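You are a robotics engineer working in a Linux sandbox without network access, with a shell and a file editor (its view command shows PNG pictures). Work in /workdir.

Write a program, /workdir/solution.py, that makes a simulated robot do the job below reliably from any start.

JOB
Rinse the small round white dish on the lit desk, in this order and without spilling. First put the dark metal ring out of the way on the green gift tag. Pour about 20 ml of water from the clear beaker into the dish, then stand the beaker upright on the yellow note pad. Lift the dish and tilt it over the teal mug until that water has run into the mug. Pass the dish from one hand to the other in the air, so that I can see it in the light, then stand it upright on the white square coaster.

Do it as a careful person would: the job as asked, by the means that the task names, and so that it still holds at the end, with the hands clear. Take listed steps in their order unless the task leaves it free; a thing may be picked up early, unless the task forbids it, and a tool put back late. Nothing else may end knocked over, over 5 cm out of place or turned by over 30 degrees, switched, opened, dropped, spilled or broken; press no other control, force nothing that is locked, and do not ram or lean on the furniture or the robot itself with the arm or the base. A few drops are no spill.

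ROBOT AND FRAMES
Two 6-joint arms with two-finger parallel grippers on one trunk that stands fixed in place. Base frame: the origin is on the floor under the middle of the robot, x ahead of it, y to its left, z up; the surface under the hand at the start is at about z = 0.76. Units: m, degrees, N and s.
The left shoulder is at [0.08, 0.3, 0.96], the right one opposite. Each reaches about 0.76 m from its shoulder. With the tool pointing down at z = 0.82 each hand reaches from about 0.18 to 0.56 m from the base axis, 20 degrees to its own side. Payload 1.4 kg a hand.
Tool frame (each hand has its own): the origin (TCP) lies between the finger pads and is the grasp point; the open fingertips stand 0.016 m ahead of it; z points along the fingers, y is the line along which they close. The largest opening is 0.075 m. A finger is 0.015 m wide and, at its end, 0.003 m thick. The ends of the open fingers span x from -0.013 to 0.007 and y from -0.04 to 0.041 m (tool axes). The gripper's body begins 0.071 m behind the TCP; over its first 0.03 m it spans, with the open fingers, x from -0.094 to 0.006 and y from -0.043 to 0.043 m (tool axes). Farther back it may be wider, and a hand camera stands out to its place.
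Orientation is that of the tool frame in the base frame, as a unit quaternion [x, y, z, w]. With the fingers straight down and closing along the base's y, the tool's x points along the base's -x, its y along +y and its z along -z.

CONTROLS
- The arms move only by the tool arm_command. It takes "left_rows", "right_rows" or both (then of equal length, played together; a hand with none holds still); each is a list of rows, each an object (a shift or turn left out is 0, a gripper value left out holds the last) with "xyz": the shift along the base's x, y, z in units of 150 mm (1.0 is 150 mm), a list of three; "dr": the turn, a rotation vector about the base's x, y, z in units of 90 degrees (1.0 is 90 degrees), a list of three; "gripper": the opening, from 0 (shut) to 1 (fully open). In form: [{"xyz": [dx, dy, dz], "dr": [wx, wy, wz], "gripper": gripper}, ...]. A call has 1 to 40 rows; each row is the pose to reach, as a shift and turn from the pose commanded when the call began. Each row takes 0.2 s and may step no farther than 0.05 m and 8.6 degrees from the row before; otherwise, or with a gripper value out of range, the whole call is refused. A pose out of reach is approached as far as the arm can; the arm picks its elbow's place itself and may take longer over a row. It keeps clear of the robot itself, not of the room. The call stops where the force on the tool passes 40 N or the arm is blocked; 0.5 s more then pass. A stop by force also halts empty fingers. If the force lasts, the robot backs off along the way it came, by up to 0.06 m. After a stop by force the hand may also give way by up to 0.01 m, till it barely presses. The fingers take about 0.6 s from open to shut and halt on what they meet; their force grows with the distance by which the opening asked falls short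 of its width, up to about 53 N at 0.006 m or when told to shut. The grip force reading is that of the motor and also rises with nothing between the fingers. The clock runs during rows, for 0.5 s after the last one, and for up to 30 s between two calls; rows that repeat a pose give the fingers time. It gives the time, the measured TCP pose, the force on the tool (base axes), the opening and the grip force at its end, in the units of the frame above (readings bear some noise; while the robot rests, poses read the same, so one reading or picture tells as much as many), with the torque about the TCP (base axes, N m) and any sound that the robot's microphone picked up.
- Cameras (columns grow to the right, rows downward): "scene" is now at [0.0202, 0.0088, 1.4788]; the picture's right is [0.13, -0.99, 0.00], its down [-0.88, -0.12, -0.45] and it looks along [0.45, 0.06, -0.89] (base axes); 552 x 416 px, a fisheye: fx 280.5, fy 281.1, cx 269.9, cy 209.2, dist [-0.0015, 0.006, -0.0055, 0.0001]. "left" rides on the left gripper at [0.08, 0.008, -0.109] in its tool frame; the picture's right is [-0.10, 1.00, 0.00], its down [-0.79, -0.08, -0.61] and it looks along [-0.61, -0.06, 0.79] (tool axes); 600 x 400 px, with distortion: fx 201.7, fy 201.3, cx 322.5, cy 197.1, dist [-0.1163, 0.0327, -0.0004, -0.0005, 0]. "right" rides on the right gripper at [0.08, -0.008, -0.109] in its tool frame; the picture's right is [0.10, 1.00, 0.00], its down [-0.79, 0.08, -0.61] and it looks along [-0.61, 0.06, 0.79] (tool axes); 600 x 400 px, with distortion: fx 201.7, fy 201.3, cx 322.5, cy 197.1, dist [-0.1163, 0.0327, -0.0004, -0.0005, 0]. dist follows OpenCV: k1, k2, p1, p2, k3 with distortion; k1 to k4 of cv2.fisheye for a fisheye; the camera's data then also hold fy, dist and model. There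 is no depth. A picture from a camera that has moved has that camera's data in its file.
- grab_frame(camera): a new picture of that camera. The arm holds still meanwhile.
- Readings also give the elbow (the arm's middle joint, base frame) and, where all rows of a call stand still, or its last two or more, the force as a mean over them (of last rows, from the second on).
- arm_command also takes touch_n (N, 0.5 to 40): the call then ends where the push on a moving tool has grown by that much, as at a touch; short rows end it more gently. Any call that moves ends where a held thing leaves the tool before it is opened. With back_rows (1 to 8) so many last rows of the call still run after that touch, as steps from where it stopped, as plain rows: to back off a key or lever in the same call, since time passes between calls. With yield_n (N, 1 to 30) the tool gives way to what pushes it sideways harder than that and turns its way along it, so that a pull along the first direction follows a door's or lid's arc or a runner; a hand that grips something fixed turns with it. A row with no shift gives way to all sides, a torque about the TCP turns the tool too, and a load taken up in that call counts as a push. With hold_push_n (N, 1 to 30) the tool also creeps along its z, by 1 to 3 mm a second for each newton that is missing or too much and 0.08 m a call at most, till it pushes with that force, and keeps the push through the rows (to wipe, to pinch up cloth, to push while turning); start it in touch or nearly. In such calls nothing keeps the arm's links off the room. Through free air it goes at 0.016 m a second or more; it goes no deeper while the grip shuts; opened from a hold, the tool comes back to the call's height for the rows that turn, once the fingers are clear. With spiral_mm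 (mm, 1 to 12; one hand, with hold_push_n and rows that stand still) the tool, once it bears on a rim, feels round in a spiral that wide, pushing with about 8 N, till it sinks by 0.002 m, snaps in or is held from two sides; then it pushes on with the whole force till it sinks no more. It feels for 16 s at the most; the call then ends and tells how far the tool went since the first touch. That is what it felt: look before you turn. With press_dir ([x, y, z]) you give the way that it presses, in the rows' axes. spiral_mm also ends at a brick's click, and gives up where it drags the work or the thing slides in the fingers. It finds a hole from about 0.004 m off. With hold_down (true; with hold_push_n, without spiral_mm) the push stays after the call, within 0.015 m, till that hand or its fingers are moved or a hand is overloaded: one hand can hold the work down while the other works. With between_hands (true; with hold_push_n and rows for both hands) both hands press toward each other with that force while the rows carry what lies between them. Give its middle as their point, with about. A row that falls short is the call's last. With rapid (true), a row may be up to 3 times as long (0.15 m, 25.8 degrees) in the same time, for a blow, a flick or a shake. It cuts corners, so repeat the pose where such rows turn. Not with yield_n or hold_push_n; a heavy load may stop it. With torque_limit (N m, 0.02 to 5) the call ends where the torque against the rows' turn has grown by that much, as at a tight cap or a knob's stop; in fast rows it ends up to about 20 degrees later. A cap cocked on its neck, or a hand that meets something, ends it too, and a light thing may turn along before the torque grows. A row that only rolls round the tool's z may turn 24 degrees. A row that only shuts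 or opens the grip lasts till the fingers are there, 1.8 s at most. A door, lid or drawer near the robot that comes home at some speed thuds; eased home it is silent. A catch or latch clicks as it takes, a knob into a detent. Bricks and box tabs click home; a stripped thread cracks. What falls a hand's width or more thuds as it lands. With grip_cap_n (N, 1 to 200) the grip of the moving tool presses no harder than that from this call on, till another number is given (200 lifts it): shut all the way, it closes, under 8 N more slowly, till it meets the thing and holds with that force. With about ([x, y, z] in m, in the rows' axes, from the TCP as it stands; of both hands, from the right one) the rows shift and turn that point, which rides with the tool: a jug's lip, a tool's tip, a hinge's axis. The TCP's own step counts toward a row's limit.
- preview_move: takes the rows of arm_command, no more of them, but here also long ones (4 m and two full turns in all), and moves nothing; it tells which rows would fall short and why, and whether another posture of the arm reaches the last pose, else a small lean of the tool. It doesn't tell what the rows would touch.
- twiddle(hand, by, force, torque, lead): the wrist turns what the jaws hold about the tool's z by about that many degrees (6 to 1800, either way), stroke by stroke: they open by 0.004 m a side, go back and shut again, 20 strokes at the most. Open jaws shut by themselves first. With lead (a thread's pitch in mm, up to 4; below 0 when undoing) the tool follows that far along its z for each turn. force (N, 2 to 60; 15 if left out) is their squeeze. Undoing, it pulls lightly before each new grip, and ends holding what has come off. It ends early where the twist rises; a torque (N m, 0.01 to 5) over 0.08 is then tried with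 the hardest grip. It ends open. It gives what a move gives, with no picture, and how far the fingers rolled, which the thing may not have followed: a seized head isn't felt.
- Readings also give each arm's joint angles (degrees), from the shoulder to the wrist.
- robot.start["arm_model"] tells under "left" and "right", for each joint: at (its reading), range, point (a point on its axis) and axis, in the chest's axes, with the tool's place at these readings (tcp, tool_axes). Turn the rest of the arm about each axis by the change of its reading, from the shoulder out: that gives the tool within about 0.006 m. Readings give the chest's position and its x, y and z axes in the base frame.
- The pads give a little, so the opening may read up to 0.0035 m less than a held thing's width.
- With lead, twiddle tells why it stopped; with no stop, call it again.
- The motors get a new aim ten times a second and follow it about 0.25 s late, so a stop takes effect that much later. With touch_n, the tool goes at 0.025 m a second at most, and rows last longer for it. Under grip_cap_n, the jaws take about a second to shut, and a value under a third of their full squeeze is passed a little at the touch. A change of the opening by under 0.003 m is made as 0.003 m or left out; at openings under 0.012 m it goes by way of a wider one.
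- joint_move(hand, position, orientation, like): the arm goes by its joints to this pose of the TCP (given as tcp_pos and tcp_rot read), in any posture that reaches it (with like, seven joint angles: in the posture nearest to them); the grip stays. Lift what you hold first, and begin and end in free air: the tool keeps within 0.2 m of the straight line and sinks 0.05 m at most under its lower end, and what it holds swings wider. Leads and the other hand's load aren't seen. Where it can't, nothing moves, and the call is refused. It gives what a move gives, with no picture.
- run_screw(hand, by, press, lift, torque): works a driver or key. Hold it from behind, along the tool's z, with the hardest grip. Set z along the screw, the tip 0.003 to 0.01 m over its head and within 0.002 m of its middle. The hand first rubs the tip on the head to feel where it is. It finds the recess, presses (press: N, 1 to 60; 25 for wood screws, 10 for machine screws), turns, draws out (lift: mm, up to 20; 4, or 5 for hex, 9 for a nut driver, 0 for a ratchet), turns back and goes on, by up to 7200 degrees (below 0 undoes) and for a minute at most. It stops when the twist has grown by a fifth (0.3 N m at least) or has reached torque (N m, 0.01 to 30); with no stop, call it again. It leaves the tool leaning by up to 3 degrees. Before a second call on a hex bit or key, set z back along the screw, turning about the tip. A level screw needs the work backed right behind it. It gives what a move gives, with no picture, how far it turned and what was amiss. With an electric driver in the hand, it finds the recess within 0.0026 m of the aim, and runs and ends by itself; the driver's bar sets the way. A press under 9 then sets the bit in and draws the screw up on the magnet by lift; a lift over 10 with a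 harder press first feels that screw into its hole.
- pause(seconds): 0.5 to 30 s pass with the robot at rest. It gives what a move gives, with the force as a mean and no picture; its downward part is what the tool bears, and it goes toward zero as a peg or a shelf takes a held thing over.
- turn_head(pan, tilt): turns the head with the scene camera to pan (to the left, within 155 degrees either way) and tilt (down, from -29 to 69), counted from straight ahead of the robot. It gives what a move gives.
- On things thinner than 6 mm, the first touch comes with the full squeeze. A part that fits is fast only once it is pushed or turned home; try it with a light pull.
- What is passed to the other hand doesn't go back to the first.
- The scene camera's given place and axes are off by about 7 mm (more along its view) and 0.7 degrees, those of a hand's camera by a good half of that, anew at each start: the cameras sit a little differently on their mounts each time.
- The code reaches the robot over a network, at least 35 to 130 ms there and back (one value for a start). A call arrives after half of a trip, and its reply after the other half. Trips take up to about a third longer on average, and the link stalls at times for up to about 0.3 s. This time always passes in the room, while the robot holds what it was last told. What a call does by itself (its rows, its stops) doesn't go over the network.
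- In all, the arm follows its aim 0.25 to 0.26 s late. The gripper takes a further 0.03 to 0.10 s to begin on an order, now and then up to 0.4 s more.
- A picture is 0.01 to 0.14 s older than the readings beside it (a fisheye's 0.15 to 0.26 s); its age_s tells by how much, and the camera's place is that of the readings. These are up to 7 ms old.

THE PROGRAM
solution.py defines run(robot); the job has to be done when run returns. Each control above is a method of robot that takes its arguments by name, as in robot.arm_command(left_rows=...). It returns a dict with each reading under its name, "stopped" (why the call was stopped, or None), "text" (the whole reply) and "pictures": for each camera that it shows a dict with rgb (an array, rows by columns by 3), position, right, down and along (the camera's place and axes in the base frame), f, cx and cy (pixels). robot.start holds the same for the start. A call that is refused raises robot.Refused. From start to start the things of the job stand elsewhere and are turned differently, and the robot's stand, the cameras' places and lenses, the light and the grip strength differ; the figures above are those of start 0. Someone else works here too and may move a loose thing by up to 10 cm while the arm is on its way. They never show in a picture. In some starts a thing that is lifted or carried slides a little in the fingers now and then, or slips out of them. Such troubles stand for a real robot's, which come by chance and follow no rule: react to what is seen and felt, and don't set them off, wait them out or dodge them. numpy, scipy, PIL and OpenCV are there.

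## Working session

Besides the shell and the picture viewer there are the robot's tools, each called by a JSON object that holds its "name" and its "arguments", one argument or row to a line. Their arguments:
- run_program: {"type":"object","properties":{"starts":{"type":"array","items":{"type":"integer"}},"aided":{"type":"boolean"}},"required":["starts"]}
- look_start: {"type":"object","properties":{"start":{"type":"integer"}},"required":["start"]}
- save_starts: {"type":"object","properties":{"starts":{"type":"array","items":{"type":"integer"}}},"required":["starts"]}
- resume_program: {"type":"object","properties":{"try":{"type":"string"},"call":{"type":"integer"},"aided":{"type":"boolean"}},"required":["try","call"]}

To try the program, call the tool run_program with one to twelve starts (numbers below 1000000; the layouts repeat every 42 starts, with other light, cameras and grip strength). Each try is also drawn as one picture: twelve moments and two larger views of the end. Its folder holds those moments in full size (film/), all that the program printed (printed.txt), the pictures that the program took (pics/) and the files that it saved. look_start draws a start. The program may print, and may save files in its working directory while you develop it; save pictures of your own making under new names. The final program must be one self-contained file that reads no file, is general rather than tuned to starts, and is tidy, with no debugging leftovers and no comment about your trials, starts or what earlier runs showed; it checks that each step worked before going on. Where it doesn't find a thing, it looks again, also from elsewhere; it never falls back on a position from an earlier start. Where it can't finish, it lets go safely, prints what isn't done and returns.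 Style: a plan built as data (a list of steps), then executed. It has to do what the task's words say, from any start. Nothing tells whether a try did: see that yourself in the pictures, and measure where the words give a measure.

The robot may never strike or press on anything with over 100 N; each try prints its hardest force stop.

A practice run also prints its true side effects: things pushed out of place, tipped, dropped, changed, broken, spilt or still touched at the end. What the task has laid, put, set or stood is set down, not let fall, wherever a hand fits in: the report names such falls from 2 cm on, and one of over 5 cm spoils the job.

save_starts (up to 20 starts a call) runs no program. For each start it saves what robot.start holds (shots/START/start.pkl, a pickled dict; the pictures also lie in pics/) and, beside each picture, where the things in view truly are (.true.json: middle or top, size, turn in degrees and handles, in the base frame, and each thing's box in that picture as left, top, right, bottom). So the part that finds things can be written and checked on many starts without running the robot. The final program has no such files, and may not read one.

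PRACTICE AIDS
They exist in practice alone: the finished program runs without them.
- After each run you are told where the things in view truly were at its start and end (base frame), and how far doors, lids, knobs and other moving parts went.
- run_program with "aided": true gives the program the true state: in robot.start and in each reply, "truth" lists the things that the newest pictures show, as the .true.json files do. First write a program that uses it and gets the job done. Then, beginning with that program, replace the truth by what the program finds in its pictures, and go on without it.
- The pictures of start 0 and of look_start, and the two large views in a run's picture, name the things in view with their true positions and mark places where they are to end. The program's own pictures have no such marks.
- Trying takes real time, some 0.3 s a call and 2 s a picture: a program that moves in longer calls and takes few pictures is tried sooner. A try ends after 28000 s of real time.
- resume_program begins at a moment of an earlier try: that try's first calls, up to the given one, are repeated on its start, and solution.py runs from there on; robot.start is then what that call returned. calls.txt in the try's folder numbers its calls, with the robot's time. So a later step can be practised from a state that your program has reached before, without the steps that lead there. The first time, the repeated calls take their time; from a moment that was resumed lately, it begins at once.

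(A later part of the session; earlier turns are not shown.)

View /workdir/v/m.png

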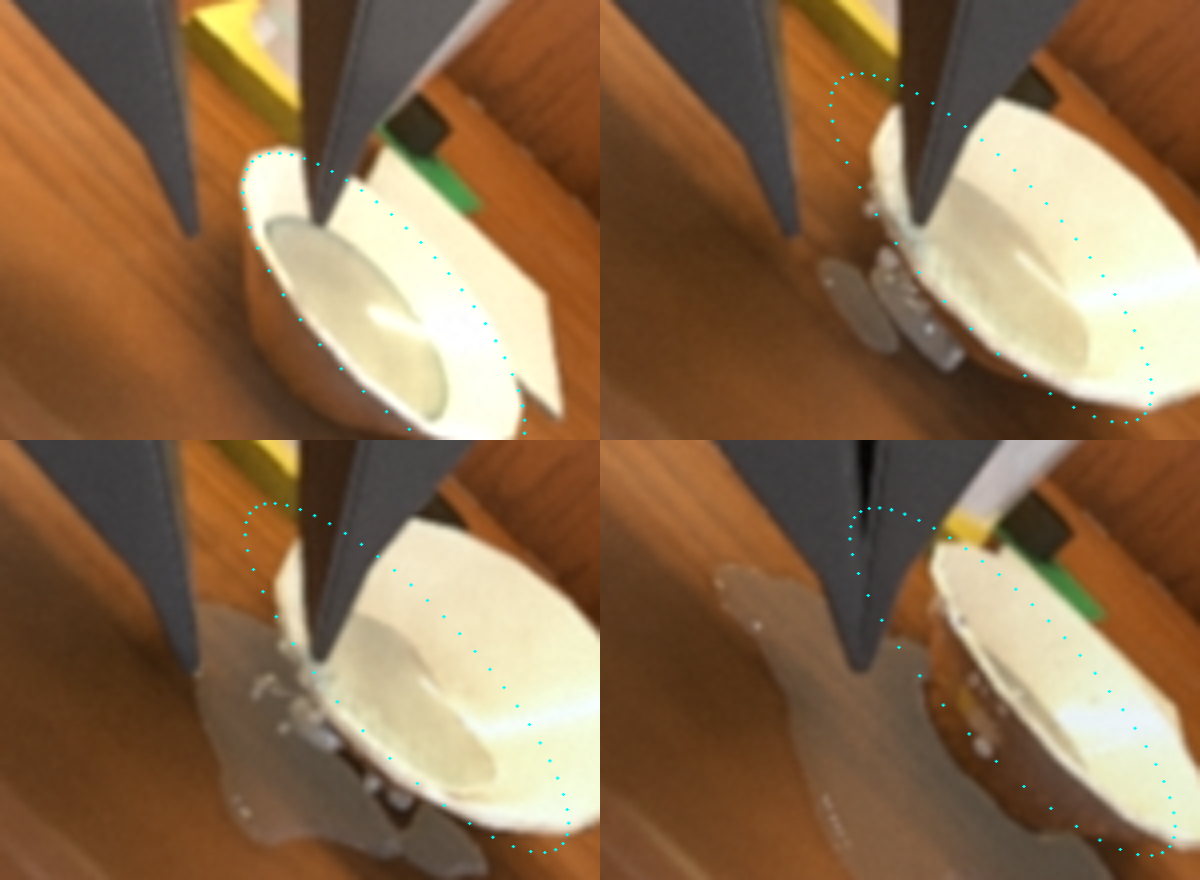

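```bash
cd /workdir && echo "## 6"; awk '/===== 8/,/===== 9/' runs/017_start6/log.txt | grep -E "^set|^spot|^moved|MOVED|SETB|^drive|^grip|^held|  >" | cut -c1-150; for s in 2 22; do echo "## $s"; awk '/===== 3/,/===== 4/' runs/017_start$s/log.txt | awk '/^grip/,0' | grep -E "^set|^spot|^moved|MOVED|SETB|^drive|^grip|^held|survey ring|survey tag" | cut -c1-150; done
```

```text
## 6
  > k079_scene
set down dish [-0.0054  0.0006  0.0064] 7.999999999999981
drive left 264.7 to [ 0.6218 -0.1255  0.8295] off [-0.1  0.   2.6] [ 0.   0.1 -0.2] bias [-0.02  0.14  0.21 -0.45 -0.03  0.06] gap 0.0046
  > k080_left_held
held left dish score 0.94 moved [0. 0. 0.] [0. 0. 0.] gap 0.0046
  > k081_left_coaster
spot left coaster score 1.04 off [ 4.5 -3.5 -1.5] sd [0.5 0.2 0.5]
drive left 267.6 to [ 0.6232 -0.127   0.7975] off [-0.3  0.8  0.9] [0.  0.5 0.1] bias [ 0.02  0.19  0.4  -0.95  0.05  0.06] gap 0.0046
  > k082_left_held
held left dish score 0.93 moved [0. 0. 0.] [0. 0. 0.] gap 0.0046
  > k083_left_coaster
spot left coaster score 0.88 off [ 3.2 -0.2 -1.1] sd [0.7 0.3 0.6]
drive left 269.4 to [ 0.6235 -0.127   0.7975] off [ 1.1 -0.8  0.9] [-0.4 -0.5  0.3] bias [ 0.02  0.2   0.21 -0.4   0.05 -0.09] gap 0.0046
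drive left 271.0 to [ 0.6235 -0.127   0.7975] off [-0.3 -1.4 -1. ] [-0.1 -0.2 -0.3] bias [ 0.02  0.2   0.28 -0.17  0.17 -0.  ] gap 0.0046
drive left 272.8 to [ 0.6235 -0.127   0.7875] off [ 0.6 -1.1  2.3] [-0.  -0.1  0. ] bias [ 0.02  0.2   0.28 -0.17  0.17 -0.  ] gap 0.0046
drive left 274.3 to [ 0.6235 -0.127   0.7875] off [ 1.  -0.8  1.9] [-0.2 -0.3  0.1] bias [ 0.02  0.2   0.28 -0.17  0.17 -0.  ] gap 0.0046
grip left 0.02 -> 0.0196 0.1 [ 0.6244 -0.1279  0.7891] [5.4, -3.7, -0.3]
drive left 277.9 to [ 0.5967 -0.1148  0.8647] off [ -1.6   2.3 -13.3] [0.7 0.9 0.2] bias [ 0.04 -0.35  0.02 -0.03  0.05 -0.02] gap 0.0196
  > k084_left_dish
spot left dish score 0.90 off [-12.6   7.6   1.2] sd [0.9 0.3 0.7]
drive left 283.8 to [0.27 0.36 0.97] off [ 1.3 -1.   2.4] [ 0.5 -0.7  0.1] bias [-0.38  0.02 -0.01  0.2  -0.33 -0.35] gap 0.0196
MOVED coaster
  > k085_scene
## 2
grip left 0 -> 0.0342 54.4 [0.4733 0.0352 0.7895] [-3.4, 2.9, 2.9]
drive left 61.0 to [0.4733 0.0352 0.8295] off [-2.5 -0.8 -3.4] [-0.3  0.3 -0.2] bias [ 0.1  -0.2  -0.19  0.27 -0.08  0.2 ] gap 0.0342
held left ring score 0.91 moved [-0.4  0.1 -0.6] [-0.  1. -0.] gap 0.0342
set down ring [0.0023 0.0071 0.001 ] 0.0
drive left 66.7 to [0.5805 0.0591 0.8256] off [-2.3 -1.7  2.4] [-0.1  0.1 -0.2] bias [-0.03  0.1  -0.33  0.08 -0.01  0.13] gap 0.0342
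held left ring score 1.00 moved [0. 0. 0.] [0. 0. 0.] gap 0.0342
spot left tag score 1.00 off [1.6 0.1 0.6] sd [0.4 0.2 0.3]
drive left 69.6 to [0.5812 0.0593 0.7936] off [-2.   0.1 -1.8] [ 0.2  0.5 -0.1] bias [-0.08  0.06 -0.36 -0.18 -0.01  0.15] gap 0.0342
held left ring score 0.57 moved [ 1.8  0.  -0.1] [ 0.2 -5.9 -0.2] gap 0.0342
spot left tag score 0.97 off [0.2 0.1 0.1] sd [0.6 0.3 0.3]
drive left 72.1 to [0.585  0.0581 0.7955] off [ 1.3 -1.8  2.5] [-0.5 -0.6  0.1] bias [-0.13  0.21 -0.47  0.2  -0.02 -0.01] gap 0.0342
drive left 73.7 to [0.585  0.0581 0.7955] off [ 1.8 -1.4  2.2] [-0.2 -0.1 -0. ] bias [-0.13  0.12 -0.   -0.07 -0.02 -0.04] gap 0.0342
drive left 75.6 to [0.585  0.0581 0.7855] off [2.8 0.2 3.1] [-0.5 -0.9 -0.1] bias [-0.13  0.12 -0.   -0.07 -0.02 -0.04] gap 0.0342
drive left 77.2 to [0.585  0.0581 0.7855] off [ 2.7 -1.4  3.4] [-0.3 -0.6  0.1] bias [-0.13  0.12 -0.   -0.07 -0.02 -0.04] gap 0.0342
grip left 0.045 -> 0.0452 0.0 [0.5882 0.0561 0.7895] [1.8, -0.6, -0.5]
drive left 81.6 to [0.5758 0.0598 0.8798] off [ 0.6  1.5 -5.6] [ 0.3  0.7 -0.1] bias [ 0.   -0.39  0.3  -0.28  0.13  0.06] gap 0.0452
spot left ring score 0.72 off [ 1.2 -1.4  2.2] sd [1.  0.5 1.1]
drive left 86.2 to [0.27 0.36 0.97] off [ 0.7 -1.   1.7] [ 0.5 -1.  -0.1] bias [-0.32  0.22  0.04  0.06 -0.07 -0.11] gap 0.0452
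survey ring score 1.00  [0.5958 0.0548 0.761 ] [1. 1.]
survey tag score 0.99  [0.5893 0.0495 0.76  ] [ 2. -1.]
## 22
grip left 0 -> 0.0332 58.4 [ 0.4639 -0.0177  0.7896] [-0.2, 0.7, 2.2]
drive left 56.8 to [ 0.4639 -0.0177  0.8296] off [-0.6  0.5 -4.2] [0.2 0.  0.1] bias [ 0.03 -0.2  -0.02 -0.2  -0.06  0.  ] gap 0.0332
held left ring score 0.97 moved [-1.3 -0.   0.5] [-0.1  1.2  0.1] gap 0.0332
set down ring [ 0.0024 -0.0101  0.001 ] 0.0
drive left 63.5 to [0.576  0.0393 0.826 ] off [ 1.4 -2.2  4.7] [-0.5 -0.6 -0.3] bias [-0.01  0.08 -0.05  0.04  0.06  0.07] gap 0.0332
held left ring score 1.00 moved [0. 0. 0.] [0. 0. 0.] gap 0.0332
spot left tag score 1.00 off [ 3.3  2.  -0.9] sd [0.4 0.2 0.4]
drive left 66.4 to [0.5772 0.0402 0.794 ] off [-0.8 -0.8  1.1] [-0.1 -0.  -0.1] bias [-0.06  0.24 -0.2   0.09  0.06  0.05] gap 0.0332
held left ring score 0.58 moved [ 1.4 -0.   1.1] [ 0.1 -8.1 -0. ] gap 0.0332
spot left tag score 1.00 off [ 0.6  0.6 -0.4] sd [0.5 0.2 0.3]
drive left 69.0 to [0.5816 0.0404 0.7965] off [ 0.6 -0.3 -0.2] [-0.   0.   0.2] bias [-0.07  0.07  0.12 -0.1   0.01 -0.09] gap 0.0332
drive left 70.7 to [0.5816 0.0404 0.7865] off [ 1.  -0.2  3. ] [-0.1 -0.3 -0. ] bias [-0.07  0.07  0.12 -0.1   0.01 -0.09] gap 0.0332
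drive left 72.3 to [0.5816 0.0404 0.7865] off [ 1.2 -0.4  3.1] [-0.2 -0.4 -0.2] bias [-0.07  0.07  0.12 -0.1   0.01 -0.09] gap 0.0332
grip left 0.045 -> 0.0452 0.1 [0.5826 0.0392 0.7903] [-0.7, -0.4, 0.4]
drive left 76.3 to [0.572  0.0391 0.8822] off [ 0.1  0.8 -4.3] [ 0.4  0.3 -0.1] bias [-0.07 -0.24  0.15 -0.07 -0.08  0.07] gap 0.0452
spot left ring score 0.64 off [ 2.8 -3.3 -0.8] sd [1.2 0.3 1.3]
drive left 80.9 to [0.27 0.36 0.97] off [ 0.9 -0.7  1.8] [ 0.3 -0.5  0.3] bias [-0.38  0.03  0.17  0.07 -0.36 -0.32] gap 0.0452
survey ring score 1.00  [0.5857 0.0393 0.761 ] [-1.  2.]
survey tag score 0.98  [0.5829 0.0487 0.76  ] [ 1. -2.]
```

```bash
cd /workdir; ls; wc -l src/*.py; cat build.sh final.sh ed.py
```

```text
__pycache__
build.sh
cal.pkl
cam.py
core.py
dev.py
devlog.py
devrun.py
dv.py
ed.py
final.py
final.sh
fingerba.py
kin.py
lay.py
manh.py
mont.py
offl.py
ov.py
pexp.py
pics
runs
shots
solution.py
src
st1_3.pkl
st1_5.pkl
st8_6.pkl
start0
t1.py
t10.py
t11.py
t12.py
t13.py
t14.py
t15.py
t16.py
t17.py
t18.py
t19.py
t2.py
t20.py
t21.py
t22.py
t23.py
t24.py
t25.py
t26.py
t27.py
t28.py
t29.py
t3.py
t30.py
t4.py
t5.py
t6.py
t7.py
t8.py
t9.py
v
vs.pkl
   98 src/p1_geometry.py
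  231 src/p2_view.py
  120 src/p3_things.py
  238 src/p4_arm.py
  218 src/p5_find.py
  336 src/p6_hand.py
  123 src/p7_job.py
  264 src/p8_plan.py
  300 src/p9_steps.py
   47 src/pa_run.py
 1975 total
#!/bin/bash
cd /workdir; (echo "from devlog import note, keep, show_off  # DEV"; cat src/p*.py) > core.py
#!/bin/bash
cd /workdir; ./build.sh; grep -v '# DEV$' core.py | cat -s > v/final_raw.py
python - <<'P'
import re
s=open('/workdir/core.py').read()
s=''.join(l for l in s.splitlines(True) if not l.rstrip().endswith('# DEV'))
s=re.sub(r'\n\n\n+(    def )',r'\n\n\1',s); s=re.sub(r'\n{4,}','\n\n\n',s)
open('/workdir/final.py','w').write(s)
P
python -c "import final" && wc -l final.py
def sub(f,a,b,n=1):
    f='/workdir/src/'+[x for x in __import__('os').listdir('/workdir/src') if x.startswith(f)][0]
    s=open(f).read(); assert s.count(a)==n,(f,a,s.count(a)); open(f,'w').write(s.replace(a,b))
def cut(f,a,b,new):
    f='/workdir/src/'+[x for x in __import__('os').listdir('/workdir/src') if x.startswith(f)][0]
    s=open(f).read(); assert s.count(a)==1,(f,a,s.count(a)); i=s.index(a); j=len(s) if b is None else s.index(b,i+1); open(f,'w').write(s[:i]+new+s[j:])
```

```bash
cd /workdir; cat src/p1*.py src/p3*.py src/p4*.py
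```

```text
import copy
import itertools

import cv2
import numpy as np
from scipy.ndimage import gaussian_filter1d
from scipy.spatial.transform import Rotation

# ----------------------------------------------------------------------------
# Geometry. Lengths are in m, angles in degrees, poses are 4 x 4 matrices.
# ----------------------------------------------------------------------------

EX, EY, UP = np.eye(3)


def vec(*values):
    return np.array(values, float)


def unit(v):
    return v / np.maximum(np.linalg.norm(v, axis=-1, keepdims=True), 1e-12)


def turn(rotvec):
    return Rotation.from_rotvec(rotvec, degrees=True).as_matrix()


def rotvec_of(R):
    return Rotation.from_matrix(R).as_rotvec(degrees=True)


def heading_vec(heading):
    return about(UP, heading) @ EX


def heading_of(v):
    return float(np.degrees(np.arctan2(v[1], v[0])))


def angle_between(a, b):
    return float(np.degrees(np.arccos(np.clip(unit(a) @ unit(b), -1, 1))))


def pose(p=(0, 0, 0), R=np.eye(3)):
    """A pose, or rows of poses from rows of places or axes."""
    T = np.zeros(np.broadcast_shapes(np.shape(p)[:-1], np.shape(R)[:-2]) + (4, 4))
    T[..., :3, :3], T[..., :3, 3], T[..., 3, 3] = R, p, 1
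    return T


def about(axis, angle):
    return turn(np.multiply.outer(angle, axis))


def inverse(T):
    return np.linalg.inv(T)


def carry(T, points):
    return np.asarray(points, float) @ T[:3, :3].T + T[:3, 3]


def shifted(T, shift):
    return pose(T[..., :3, 3] + shift, T[..., :3, :3])


def turned_about(T, point, rotvec):
    R = turn(rotvec)
    return pose(point + R @ (T[:3, 3] - point), R @ T[:3, :3])


def tool_axes(heading, pitch, roll=0.0):
    """Fingers along `heading`, `pitch` below level; at roll 0 the camera hangs underneath."""
    return about(UP, heading) @ about(EY, 90 + pitch) @ about(UP, roll)


def between(A, B, share):
    R = turn(share * rotvec_of(B[:3, :3] @ A[:3, :3].T)) @ A[:3, :3]
    return pose(A[:3, 3] + share * (B[:3, 3] - A[:3, 3]), R)


def difference(A, B):
    """Shift and turn that lead from pose A to pose B."""
    return B[:3, 3] - A[:3, 3], rotvec_of(B[:3, :3] @ A[:3, :3].T)


def circle(radius, z, angles):
    angles = np.asarray(angles, float)
    return np.stack([radius * np.cos(angles), radius * np.sin(angles), np.full(angles.shape, z)], -1)


def grid(*axes):
    return np.stack(np.meshgrid(*axes, indexing="ij"), -1).reshape(-1, len(axes))


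def span(half, step):
    n = int(round(half / step))
    return np.arange(-n, n + 1) * step


# ----------------------------------------------------------------------------
# The things of the job. A thing's frame lies in the middle of its foot, z up.
# ----------------------------------------------------------------------------

DESK_Z = 0.76
ROUND = {  # foot radius, top radius, height
    "dish": (0.0175, 0.0415, 0.027),
    "ring": (0.0172, 0.0172, 0.018),
    "beaker": (0.0332, 0.0361, 0.110),
    "mug": (0.0385, 0.0392, 0.095),
}
FLAT = {  # width, length, thickness
    "tag": (0.055, 0.100, 0.001),
    "pad": (0.076, 0.076, 0.012),
    "coaster": (0.095, 0.095, 0.004),
}
LOOKS = {  # the shade that shows the thing, and its usual step at the thing's edge
    "dish": ("white", 0.45), "ring": ("dark", 0.5), "beaker": ("pale", 0.15), "mug": ("green", 0.35),
    "tag": ("green", 0.4), "pad": ("yellow", 0.25), "coaster": ("white", 0.45),
}
RING_SEAT = 0.004
GLASS, GLASS_FLOOR = 0.003, 0.0035  # thickness of the beaker's wall and floor
FULL_TURN = np.linspace(0, 2 * np.pi, 48, endpoint=False)


def flat_corners(name):
    width, length, thickness = FLAT[name]
    return np.array([[x * width / 2, y * length / 2, thickness] for x, y in ((1, 1), (-1, 1), (-1, -1), (1, -1))])


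def spare_room(name, support):
    """How far a thing may stand from the middle of a flat support, across it and along it."""
    return vec(*FLAT[support][:2]) / 2 - np.mean(ROUND[name][:2])


def solid_points(name):
    """Points whose hull is the thing."""
    if name in FLAT:
        return np.vstack([flat_corners(name), flat_corners(name) * vec(1, 1, 0)])
    foot, top, height = ROUND[name]
    return np.vstack([circle(foot, 0, FULL_TURN[::3]), circle(top, height, FULL_TURN[::3])])


def outlines_of(name, eye):
    """The edges of a thing that show from `eye` (in the thing's frame)."""
    look, near_by = LOOKS[name], np.linalg.norm(eye) < 0.35
    if name in FLAT:
        corners = flat_corners(name)
        edge = Outline.polyline(corners[[0, 1, 2, 3, 0]], corners.mean(0), *look, step=0.006)
        if near_by and name != "tag":
            side_shows = ((eye - edge.points) * np.cross(edge.tangents, UP)).sum(1) > 0
            edge.points[side_shows, 2] = 0
        return [edge]
    foot, top, height = ROUND[name]
    if name == "dish":
        return [Outline.arc(top, height, FULL_TURN, UP * height, *look)]
    facing = np.arctan2(eye[1], eye[0])
    radius_at_eye = foot + (top - foot) * eye[2] / height
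    half = np.arccos(np.clip(radius_at_eye / np.hypot(eye[0], eye[1]), -0.98, 0.98))
    sweep = np.linspace(-0.9, 0.9, 15)
    near, far = facing + half * sweep, facing + np.pi + (np.pi - half) * sweep
    middle = UP * height / 2
    edges = [Outline.polyline(np.array([circle(foot, 0, a), circle(top, height, a)]), middle, *look, step=height / 14 if height > 0.05 else 0.005)
             for a in (facing - half, facing + half)]
    edges.append(Outline.arc(foot, 0.004 * (name == "mug"), near if eye[2] > 0 else far, middle, *look))
    if name == "beaker" and near_by:
        edges.append(Outline.arc(foot - GLASS, GLASS_FLOOR, near if eye[2] > 0 else far, middle, "pale", 0.1))
        if eye[2] < 0.8 * height:
            edges.append(Outline.arc(top - GLASS, height, far[2:-2], 0.02 * UP, "white", 0.12))
    if name == "mug":
        edges.append(Outline.arc(top, height, far if eye[2] > height else near, middle, "pale", 0.4))
    else:
        edges.append(Outline.arc(top, height, far if eye[2] > height else near, middle, *look))
    return edges


# ----------------------------------------------------------------------------
# The hands as their own cameras see them (tool axes; the right hand mirrors the left)
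# ----------------------------------------------------------------------------

HANDS = ("left", "right")
MIRROR = {"left": 1, "right": -1}
WIDEST = 0.075
FINGER_Z = vec(0.014, 0.003, -0.009, -0.022, -0.037, -0.050, -0.058)
FINGERS = {  # side: thickness at FINGER_Z, x of the back at the root, set-off of the inner edge at both ends
    1: (vec(0.0025, 0.0044, 0.0060, 0.0106, 0.0166, 0.0212, 0.0212), 0.0072, vec(0.0001, 0.0018)),
    -1: (vec(0.0032, 0.0056, 0.0082, 0.0144, 0.0215, 0.0278, 0.0282), 0.0020, vec(0.0007, 0.0023)),
}


def finger_edges(hand, gap):
    """For each finger its side, its outer edge and its inner edge."""
    for side, (thickness, root_x, set_off) in FINGERS.items():
        side *= MIRROR[hand]
        outer = np.c_[np.interp(FINGER_Z, (-0.058, 0.016), (root_x, 0.0052)), side * (gap / 2 + thickness), FINGER_Z]
        inner = np.c_[(-0.011, -0.048), side * (gap / 2 + set_off), (0.014, -0.03)]
        yield side, outer, inner


def finger_outlines(hand, gap):
    outlines = []
    for side, outer, inner in finger_edges(hand, gap):
        face = side * gap / 2
        outlines += [Outline.polyline(outer, vec(-0.01, face, -0.04), "dark", 0.3, step=0.003),
                     Outline.polyline(inner, vec(0, face + side * 0.01, -0.03), "dark", 0.3, step=0.003),
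                     Outline([[0.0052, face + side * 0.0012, 0.016]] * 4, [EY] * 4, EY * face, "dark", 0.3)]
    return outlines


def hide_hand(view, T, hand, gap, fingers=True, margin=3):
    """Covers the gripper, whose tool frame is at T, in a view."""
    for side, outer, inner in finger_edges(hand, gap) if fingers else ():
        root = [[x, side * (gap / 2 + t), -0.066] for x in (0.004, -0.085) for t in (0, 0.027)]
        view.hide(carry(T, np.vstack([outer[:3], inner, [[0.005, side * gap / 2, 0.016]]])), margin)
        view.hide(carry(T, np.vstack([outer[2:], inner[1:], root])), margin)
    view.hide(carry(T, grid((0.003, -0.09), (-0.048, 0.048), (-0.066, -0.095))), margin)
    view.hide(carry(T, grid((0.007, -0.01), MIRROR[hand] * (gap / 2 + vec(-0.039, 0.02)), (-0.063, -0.07))), margin)
    view.hide(carry(T, grid((-0.015, -0.07), (-0.03, 0.03), (-0.095, -0.15))), margin)


# ----------------------------------------------------------------------------
# The arms and what they must keep clear of
# ----------------------------------------------------------------------------

UPPER_ARM, FOREARM, WRIST_LINK, FOREARM_BEND, STRETCHED = 0.264, 0.2522, 0.074, 13.76, 0.514
WRIST_IN_TOOL = vec(-0.044, 0, -0.1663)
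JOINT_LOW, JOINT_HIGH = vec(-80, -60, 22, -88, 2, -118), vec(100, 118, 175, 88, 178, 118)

PLATE = (vec(-0.15, -0.43, 0.85), vec(0.137, 0.43, 0.895))
FURNITURE = {  # boxes, from the front right corner of the desk
    "desk": ((-0.008, 0.0, 0.0), (0.55, 1.7, DESK_Z)),
    "knobs": ((-0.04, 0.0, 0.0), (0.0, 1.7, 0.70)),
    "side wall": ((0.195, 0.003, DESK_Z), (0.55, 0.035, 1.3)),
    "switch": ((0.225, 0.03, 0.85), (0.26, 0.05, 0.885)),
    "back wall": ((0.51, -1.0, 0.0), (0.7, 1.7, 2.0)),
    "hutch": ((0.195, 0.0, 1.22), (0.55, 1.7, 2.0)),
    "printer": ((0.255, 0.392, DESK_Z), (0.49, 0.725, 0.912)),
    "tray": ((0.047, 0.445, DESK_Z), (0.26, 0.678, 0.787)),
    "sheet": ((0.16, 0.49, 0.8), (0.26, 0.625, 0.87)),
    "screen": ((0.1, 0.85, DESK_Z), (0.55, 1.7, 1.21)),
    "side table": ((-0.3, -1.2, 0.0), (0.55, -0.1, 0.765)),
    "office things": ((0.0, -1.2, DESK_Z), (0.55, -0.28, 0.86)),
    "files": ((-0.3, -1.2, DESK_Z), (0.55, -0.55, 1.05)),
}


def shoulder(hand):
    return vec(0.06, 0.3 * MIRROR[hand], 0.96)


def arm_frames(hand, q):
    """Tool poses, and points and axes of the six joints, for rows of joint angles."""
    q, side = np.atleast_2d(q), -MIRROR[hand]
    yaw = about(UP, side * q[:, 0])

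    def pitched(angle):
        return yaw @ about(EY, angle)

    link = pitched(q[:, 1] + q[:, 2] + q[:, 3])
    R = link @ about(EX, side * (q[:, 4] - 90)) @ about(UP, side * q[:, 5])
    upper = shoulder(hand) + 0.02 * yaw[:, :, 0]
    elbow = upper + UPPER_ARM * pitched(q[:, 1])[:, :, 2]
    lower = elbow + FOREARM * pitched(q[:, 1] + q[:, 2] - FOREARM_BEND)[:, :, 2]
    wrist = lower + WRIST_LINK * link[:, :, 2]
    points = np.stack([upper - 0.02 * yaw[:, :, 0], upper, elbow, lower, wrist, wrist], 1)
    axes = np.stack([side * yaw[:, :, 2]] + [yaw[:, :, 1]] * 3 + [side * link[:, :, 0], side * R[:, :, 2]], 1)
    return pose(wrist - R @ WRIST_IN_TOOL, R), points, axes


def joints_for(hand, poses):
    """Joint angles for tool poses, and the degrees or mm left to the nearest limit (below 0: out of reach)."""
    poses, side = np.asarray(poses).reshape(-1, 4, 4), -MIRROR[hand]
    R = poses[:, :3, :3]
    wrist = poses[:, :3, 3] + R @ WRIST_IN_TOOL - shoulder(hand)
    yaw = np.degrees(np.arctan2(wrist[:, 1], wrist[:, 0]))
    M = about(UP, -yaw) @ R
    swing = -np.degrees(np.arcsin(np.clip(M[:, 1, 2], -1, 1)))
    pitch = np.arctan2(M[:, 0, 2], M[:, 2, 2]) % (2 * np.pi)
    roll = np.degrees(np.arctan2(M[:, 1, 0], M[:, 1, 1]))
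    out = np.hypot(wrist[:, 0], wrist[:, 1]) - 0.02 - WRIST_LINK * np.sin(pitch)
    high = wrist[:, 2] - WRIST_LINK * np.cos(pitch)
    cosine = (out ** 2 + high ** 2 - UPPER_ARM ** 2 - FOREARM ** 2) / (2 * UPPER_ARM * FOREARM)
    bend = np.arccos(np.clip(cosine, *np.cos(np.radians(vec(JOINT_HIGH[2] - 1, JOINT_LOW[2] + 1) - FOREARM_BEND))))
    lift = np.degrees(np.arctan2(out, high) - np.arctan2(FOREARM * np.sin(bend), UPPER_ARM + FOREARM * np.cos(bend)))
    elbow = np.degrees(bend) + FOREARM_BEND
    q = np.c_[side * yaw, lift, elbow, np.degrees(pitch) - lift - elbow, 90 + side * swing, side * roll]
    slack = np.minimum(q - JOINT_LOW, JOINT_HIGH - q).min(1)
    return q, np.minimum(slack, 1000 * (STRETCHED - np.hypot(out, high)))


def hand_balls(hand, gap):
    """Balls (x, y, z, radius; tool axes) that fill the hand. The fingers' come first."""
    finger = [(0.001, 0.002, 0.012, 0.005), (-0.009, 0.002, 0.011, 0.005), (0.0, 0.004, -0.008, 0.006),
              (-0.024, 0.004, -0.007, 0.006), (-0.004, 0.009, -0.033, 0.011), (-0.024, 0.009, -0.033, 0.011),
              (-0.044, 0.008, -0.033, 0.009), (-0.008, 0.014, -0.056, 0.015), (-0.04, 0.014, -0.056, 0.015),
              (-0.072, 0.012, -0.056, 0.013)]
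    balls = [(x, side * (gap / 2 + y), z, r) for x, y, z, r in finger for side in (1, -1)]
    balls += [(x, y, -0.086, 0.018) for x in (-0.01, -0.044, -0.078) for y in (-0.031, 0, 0.031)]
    balls += [(-0.044, 0, -0.115, 0.035), (-0.044, 0, -0.145, 0.035)]
    balls += [(x, 0, -0.133, 0.013) for x in (0.005, 0.035, 0.06)] + [(0.087, 0.008 * MIRROR[hand], -0.118, 0.021)]
    return np.array(balls)


FINGER_BALLS, TIP_BALLS = 20, 8


def load_balls(name, in_tool):
    foot, top, height = ROUND[name]
    rings = [circle(foot + (top - foot) * s - 0.002, 0.002 + s * (height - 0.004), FULL_TURN[::4])
             for s in np.linspace(0, 1, 2 + int(height / 0.035))]
    points = carry(in_tool, np.vstack(rings))
    return np.c_[points, np.full(len(points), 0.003)]


def arm_balls(hand, q, in_tool):
    """Middles (rows, balls, 3) and radii of the balls that fill an arm, starting with `in_tool`."""
    T, points, axes = arm_frames(hand, q)
    upper, elbow, lower, wrist = (points[:, i] for i in (1, 2, 3, 4))
    knee = elbow + 0.06 * unit(np.cross(lower - elbow, axes[:, 2])) + 0.06 * (lower - elbow)
    links = [(wrist + MIRROR[hand] * out * axes[:, 4], 0.039) for out in (0, 0.04, 0.072)] + [(lower, 0.045), (elbow, 0.055)]
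    links += [(knee + (lower - knee) * s, 0.042) for s in (0, 0.2, 0.4, 0.6, 0.8)]
    links += [(upper + (elbow - upper) * s, 0.042) for s in (0.5, 0.75)]
    middles = np.einsum("kij,nj->kni", T[:, :3, :3], in_tool[:, :3]) + T[:, None, :3, 3]
    return (np.concatenate([middles, np.stack([m for m, _ in links], 1)], 1),
            np.r_[in_tool[:, 3], [r for _, r in links]])


def box_distance(points, low, high):
    beyond = np.maximum(low - points, points - high)
    return np.linalg.norm(np.maximum(beyond, 0), axis=-1) + np.minimum(beyond.max(-1), 0)


def can_distance(points, foot, radius, height):
    local = points - foot
    beyond = np.stack([np.hypot(local[..., 0], local[..., 1]) - radius, np.abs(local[..., 2] - height / 2) - height / 2], -1)
    return np.linalg.norm(np.maximum(beyond, 0), axis=-1) + np.minimum(beyond.max(-1), 0)


class Room:
    """Where the furniture and the things stand, and where each arm is."""

    def __init__(self):
        self.corner = None
        self.things = {}
        self.handle = None
        self.arms = {}
        self.whim = np.zeros(12)  # shifts the liking for poses, so that a new attempt goes another way

    def place(self, name):
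        return self.things[name][:3, 3].copy()

    def stands_on(self, name, support):
        if name not in self.things or support not in self.things:
            return False
        off_middle = carry(inverse(self.things[support]), self.place(name))[:2]
        return bool((np.abs(off_middle) < spare_room(name, support) + 0.009).all())

    def supposing(self, **changes):
        """A copy without the arms and with some things elsewhere (None: lifted off the desk)."""
        other = Room()
        other.corner, other.handle, other.whim = self.corner, self.handle, self.whim
        other.things = {name: T for name, T in {**self.things, **changes}.items() if T is not None}
        return other

    def clearance(self, hand, q, gap, load=None, target=(), low=False, partner=False):
        """Least distance from the arm and its load to anything else, for rows of joint angles.

        Fingers and load may touch the `target` things; with `low`, fingertips and load may come
        near the desk top; with `partner`, near the other hand.
        """
        balls = hand_balls(hand, gap)
        index = np.arange(len(balls))
        working, lowest = index < FINGER_BALLS, index < TIP_BALLS
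        if load is not None:
            carried = load_balls(*load)
            balls = np.vstack([balls, carried])
            working, lowest = (np.r_[flags, np.ones(len(carried), bool)] for flags in (working, lowest))
        middles, radii = arm_balls(hand, q, balls)
        working, lowest = (np.r_[flags, np.zeros(len(radii) - len(flags), bool)] for flags in (working, lowest))
        distance = box_distance(middles, *PLATE)
        for name, (near, far) in FURNITURE.items():
            d = box_distance(middles, self.corner + near, self.corner + far)
            distance = np.minimum(distance, d + (lowest * 0.03 if low and name == "desk" else 0))
        for name, T in self.things.items():
            if name in ROUND:
                d = can_distance(middles, T[:3, 3], *ROUND[name][1:])
            elif name == "pad":
                d = box_distance(carry(inverse(T), middles), flat_corners(name)[2] * vec(1, 1, 0), flat_corners(name)[0])
            else:
                continue
            if name == "mug":
                d = np.minimum(d, self.handle_distance(middles))
            distance = np.minimum(distance, np.where(working & (name in target), 1.0, d))
        for other, (other_middles, other_radii) in self.arms.items():
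            if other != hand:
                squares = (middles ** 2).sum(-1)[..., None] + (other_middles ** 2).sum(-1) - 2 * middles @ other_middles.T
                d = (np.sqrt(np.maximum(squares, 0)) - other_radii).min(-1)
                distance = np.minimum(distance, d + (0.005 if partner else -0.01))
        return (distance - radii).min(1)

    def handle_distance(self, points):
        foot = self.place("mug") + 0.02 * UP
        if self.handle is None:
            return can_distance(points, foot, 0.078, 0.068)
        return np.minimum(*[can_distance(points, foot + r * heading_vec(self.handle), 0.014, 0.068) for r in (0.048, 0.066)])


def leg_poses(hand, A, B, level):
    """Poses from A to B: on a straight line if `level`, else as the joints turn evenly."""
    shift, rotation = difference(A, B)
    if level:
        n = int(max(np.linalg.norm(shift) / 0.012, np.linalg.norm(rotation) / 4)) + 1
        shares = np.arange(1, n + 1) / n
        return pose(A[:3, 3] + np.outer(shares, shift), about(rotation, shares) @ A[:3, :3])
    qa, qb = joints_for(hand, [A, B])[0]
    n = int(max(np.linalg.norm(shift) / 0.012, np.abs(qb - qa).max() / 3)) + 1
    return arm_frames(hand, qa + np.outer(np.arange(1, n + 1) / n, qb - qa))[0]


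def find_path(room, hand, start, goal, gap, load=None, level=False, wanted=0.03, **near):
    """The best of several ways from start to goal, and the least room that it leaves."""
    rng = np.random.default_rng(0)
    at_ends = room.clearance(hand, joints_for(hand, [start, goal])[0], gap, load, **near)

    def judged(stops):
        stops = [start] + stops + [goal]
        if len(stops) > 2 and joints_for(hand, stops[1:-1])[1].min() < 3:
            return None
        path = np.concatenate([leg_poses(hand, a, b, level) for a, b in zip(stops, stops[1:])])
        q, slack = joints_for(hand, path)
        if slack.min() < min(0.0, joints_for(hand, [start, goal])[1].min()) - 1 or np.abs(np.diff(q, axis=0)).max(initial=0) > 25:
            return None
        steps = np.linalg.norm(np.diff(np.vstack([start[None, :3, 3], path[:, :3, 3]]), axis=0), axis=1)
        gone = np.cumsum(steps)
        needed = np.minimum(wanted, np.minimum(at_ends[0] + 0.25 * gone, at_ends[1] + 0.25 * (gone[-1] - gone)))
        free = room.clearance(hand, q, gap, load, **near)
        lack = max((needed - free).max() - 0.002, 0)
        return 40 * lack + gone[-1] + 0.002 * len(path), lack, path, free.min()

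    def drawn_in(T, back, rise):
        inward = unit((shoulder(hand) - T[:3, 3]) * vec(1, 1, 0))
        return shifted(T, back * inward + rise * UP)

    ways = [[]]
    for back, rise in itertools.product((0.0, 0.05, 0.11), (0.04, 0.08, 0.13)):
        a, b = drawn_in(start, back, rise), drawn_in(goal, back, rise)
        ways += [[a], [b], [a, b], [drawn_in(between(start, goal, 0.5), back, rise)]]
    best = judged([])
    for attempt in range(5):
        if best is not None and best[1] == 0:
            break
        found = [f for f in map(judged, ways) if f is not None] + ([best] if best else [])
        best = min(found, key=lambda f: f[0], default=None)
        ways = [[shifted(drawn_in(T, rng.uniform(0, 0.2), rng.uniform(0, 0.2)), rng.normal(0, 0.03, 3))
                 for T in ([start, goal] if i % 3 else [start, between(start, goal, 0.5), goal])] for i in range(40)]
    return (None, -1.0) if best is None else best[2:]
```

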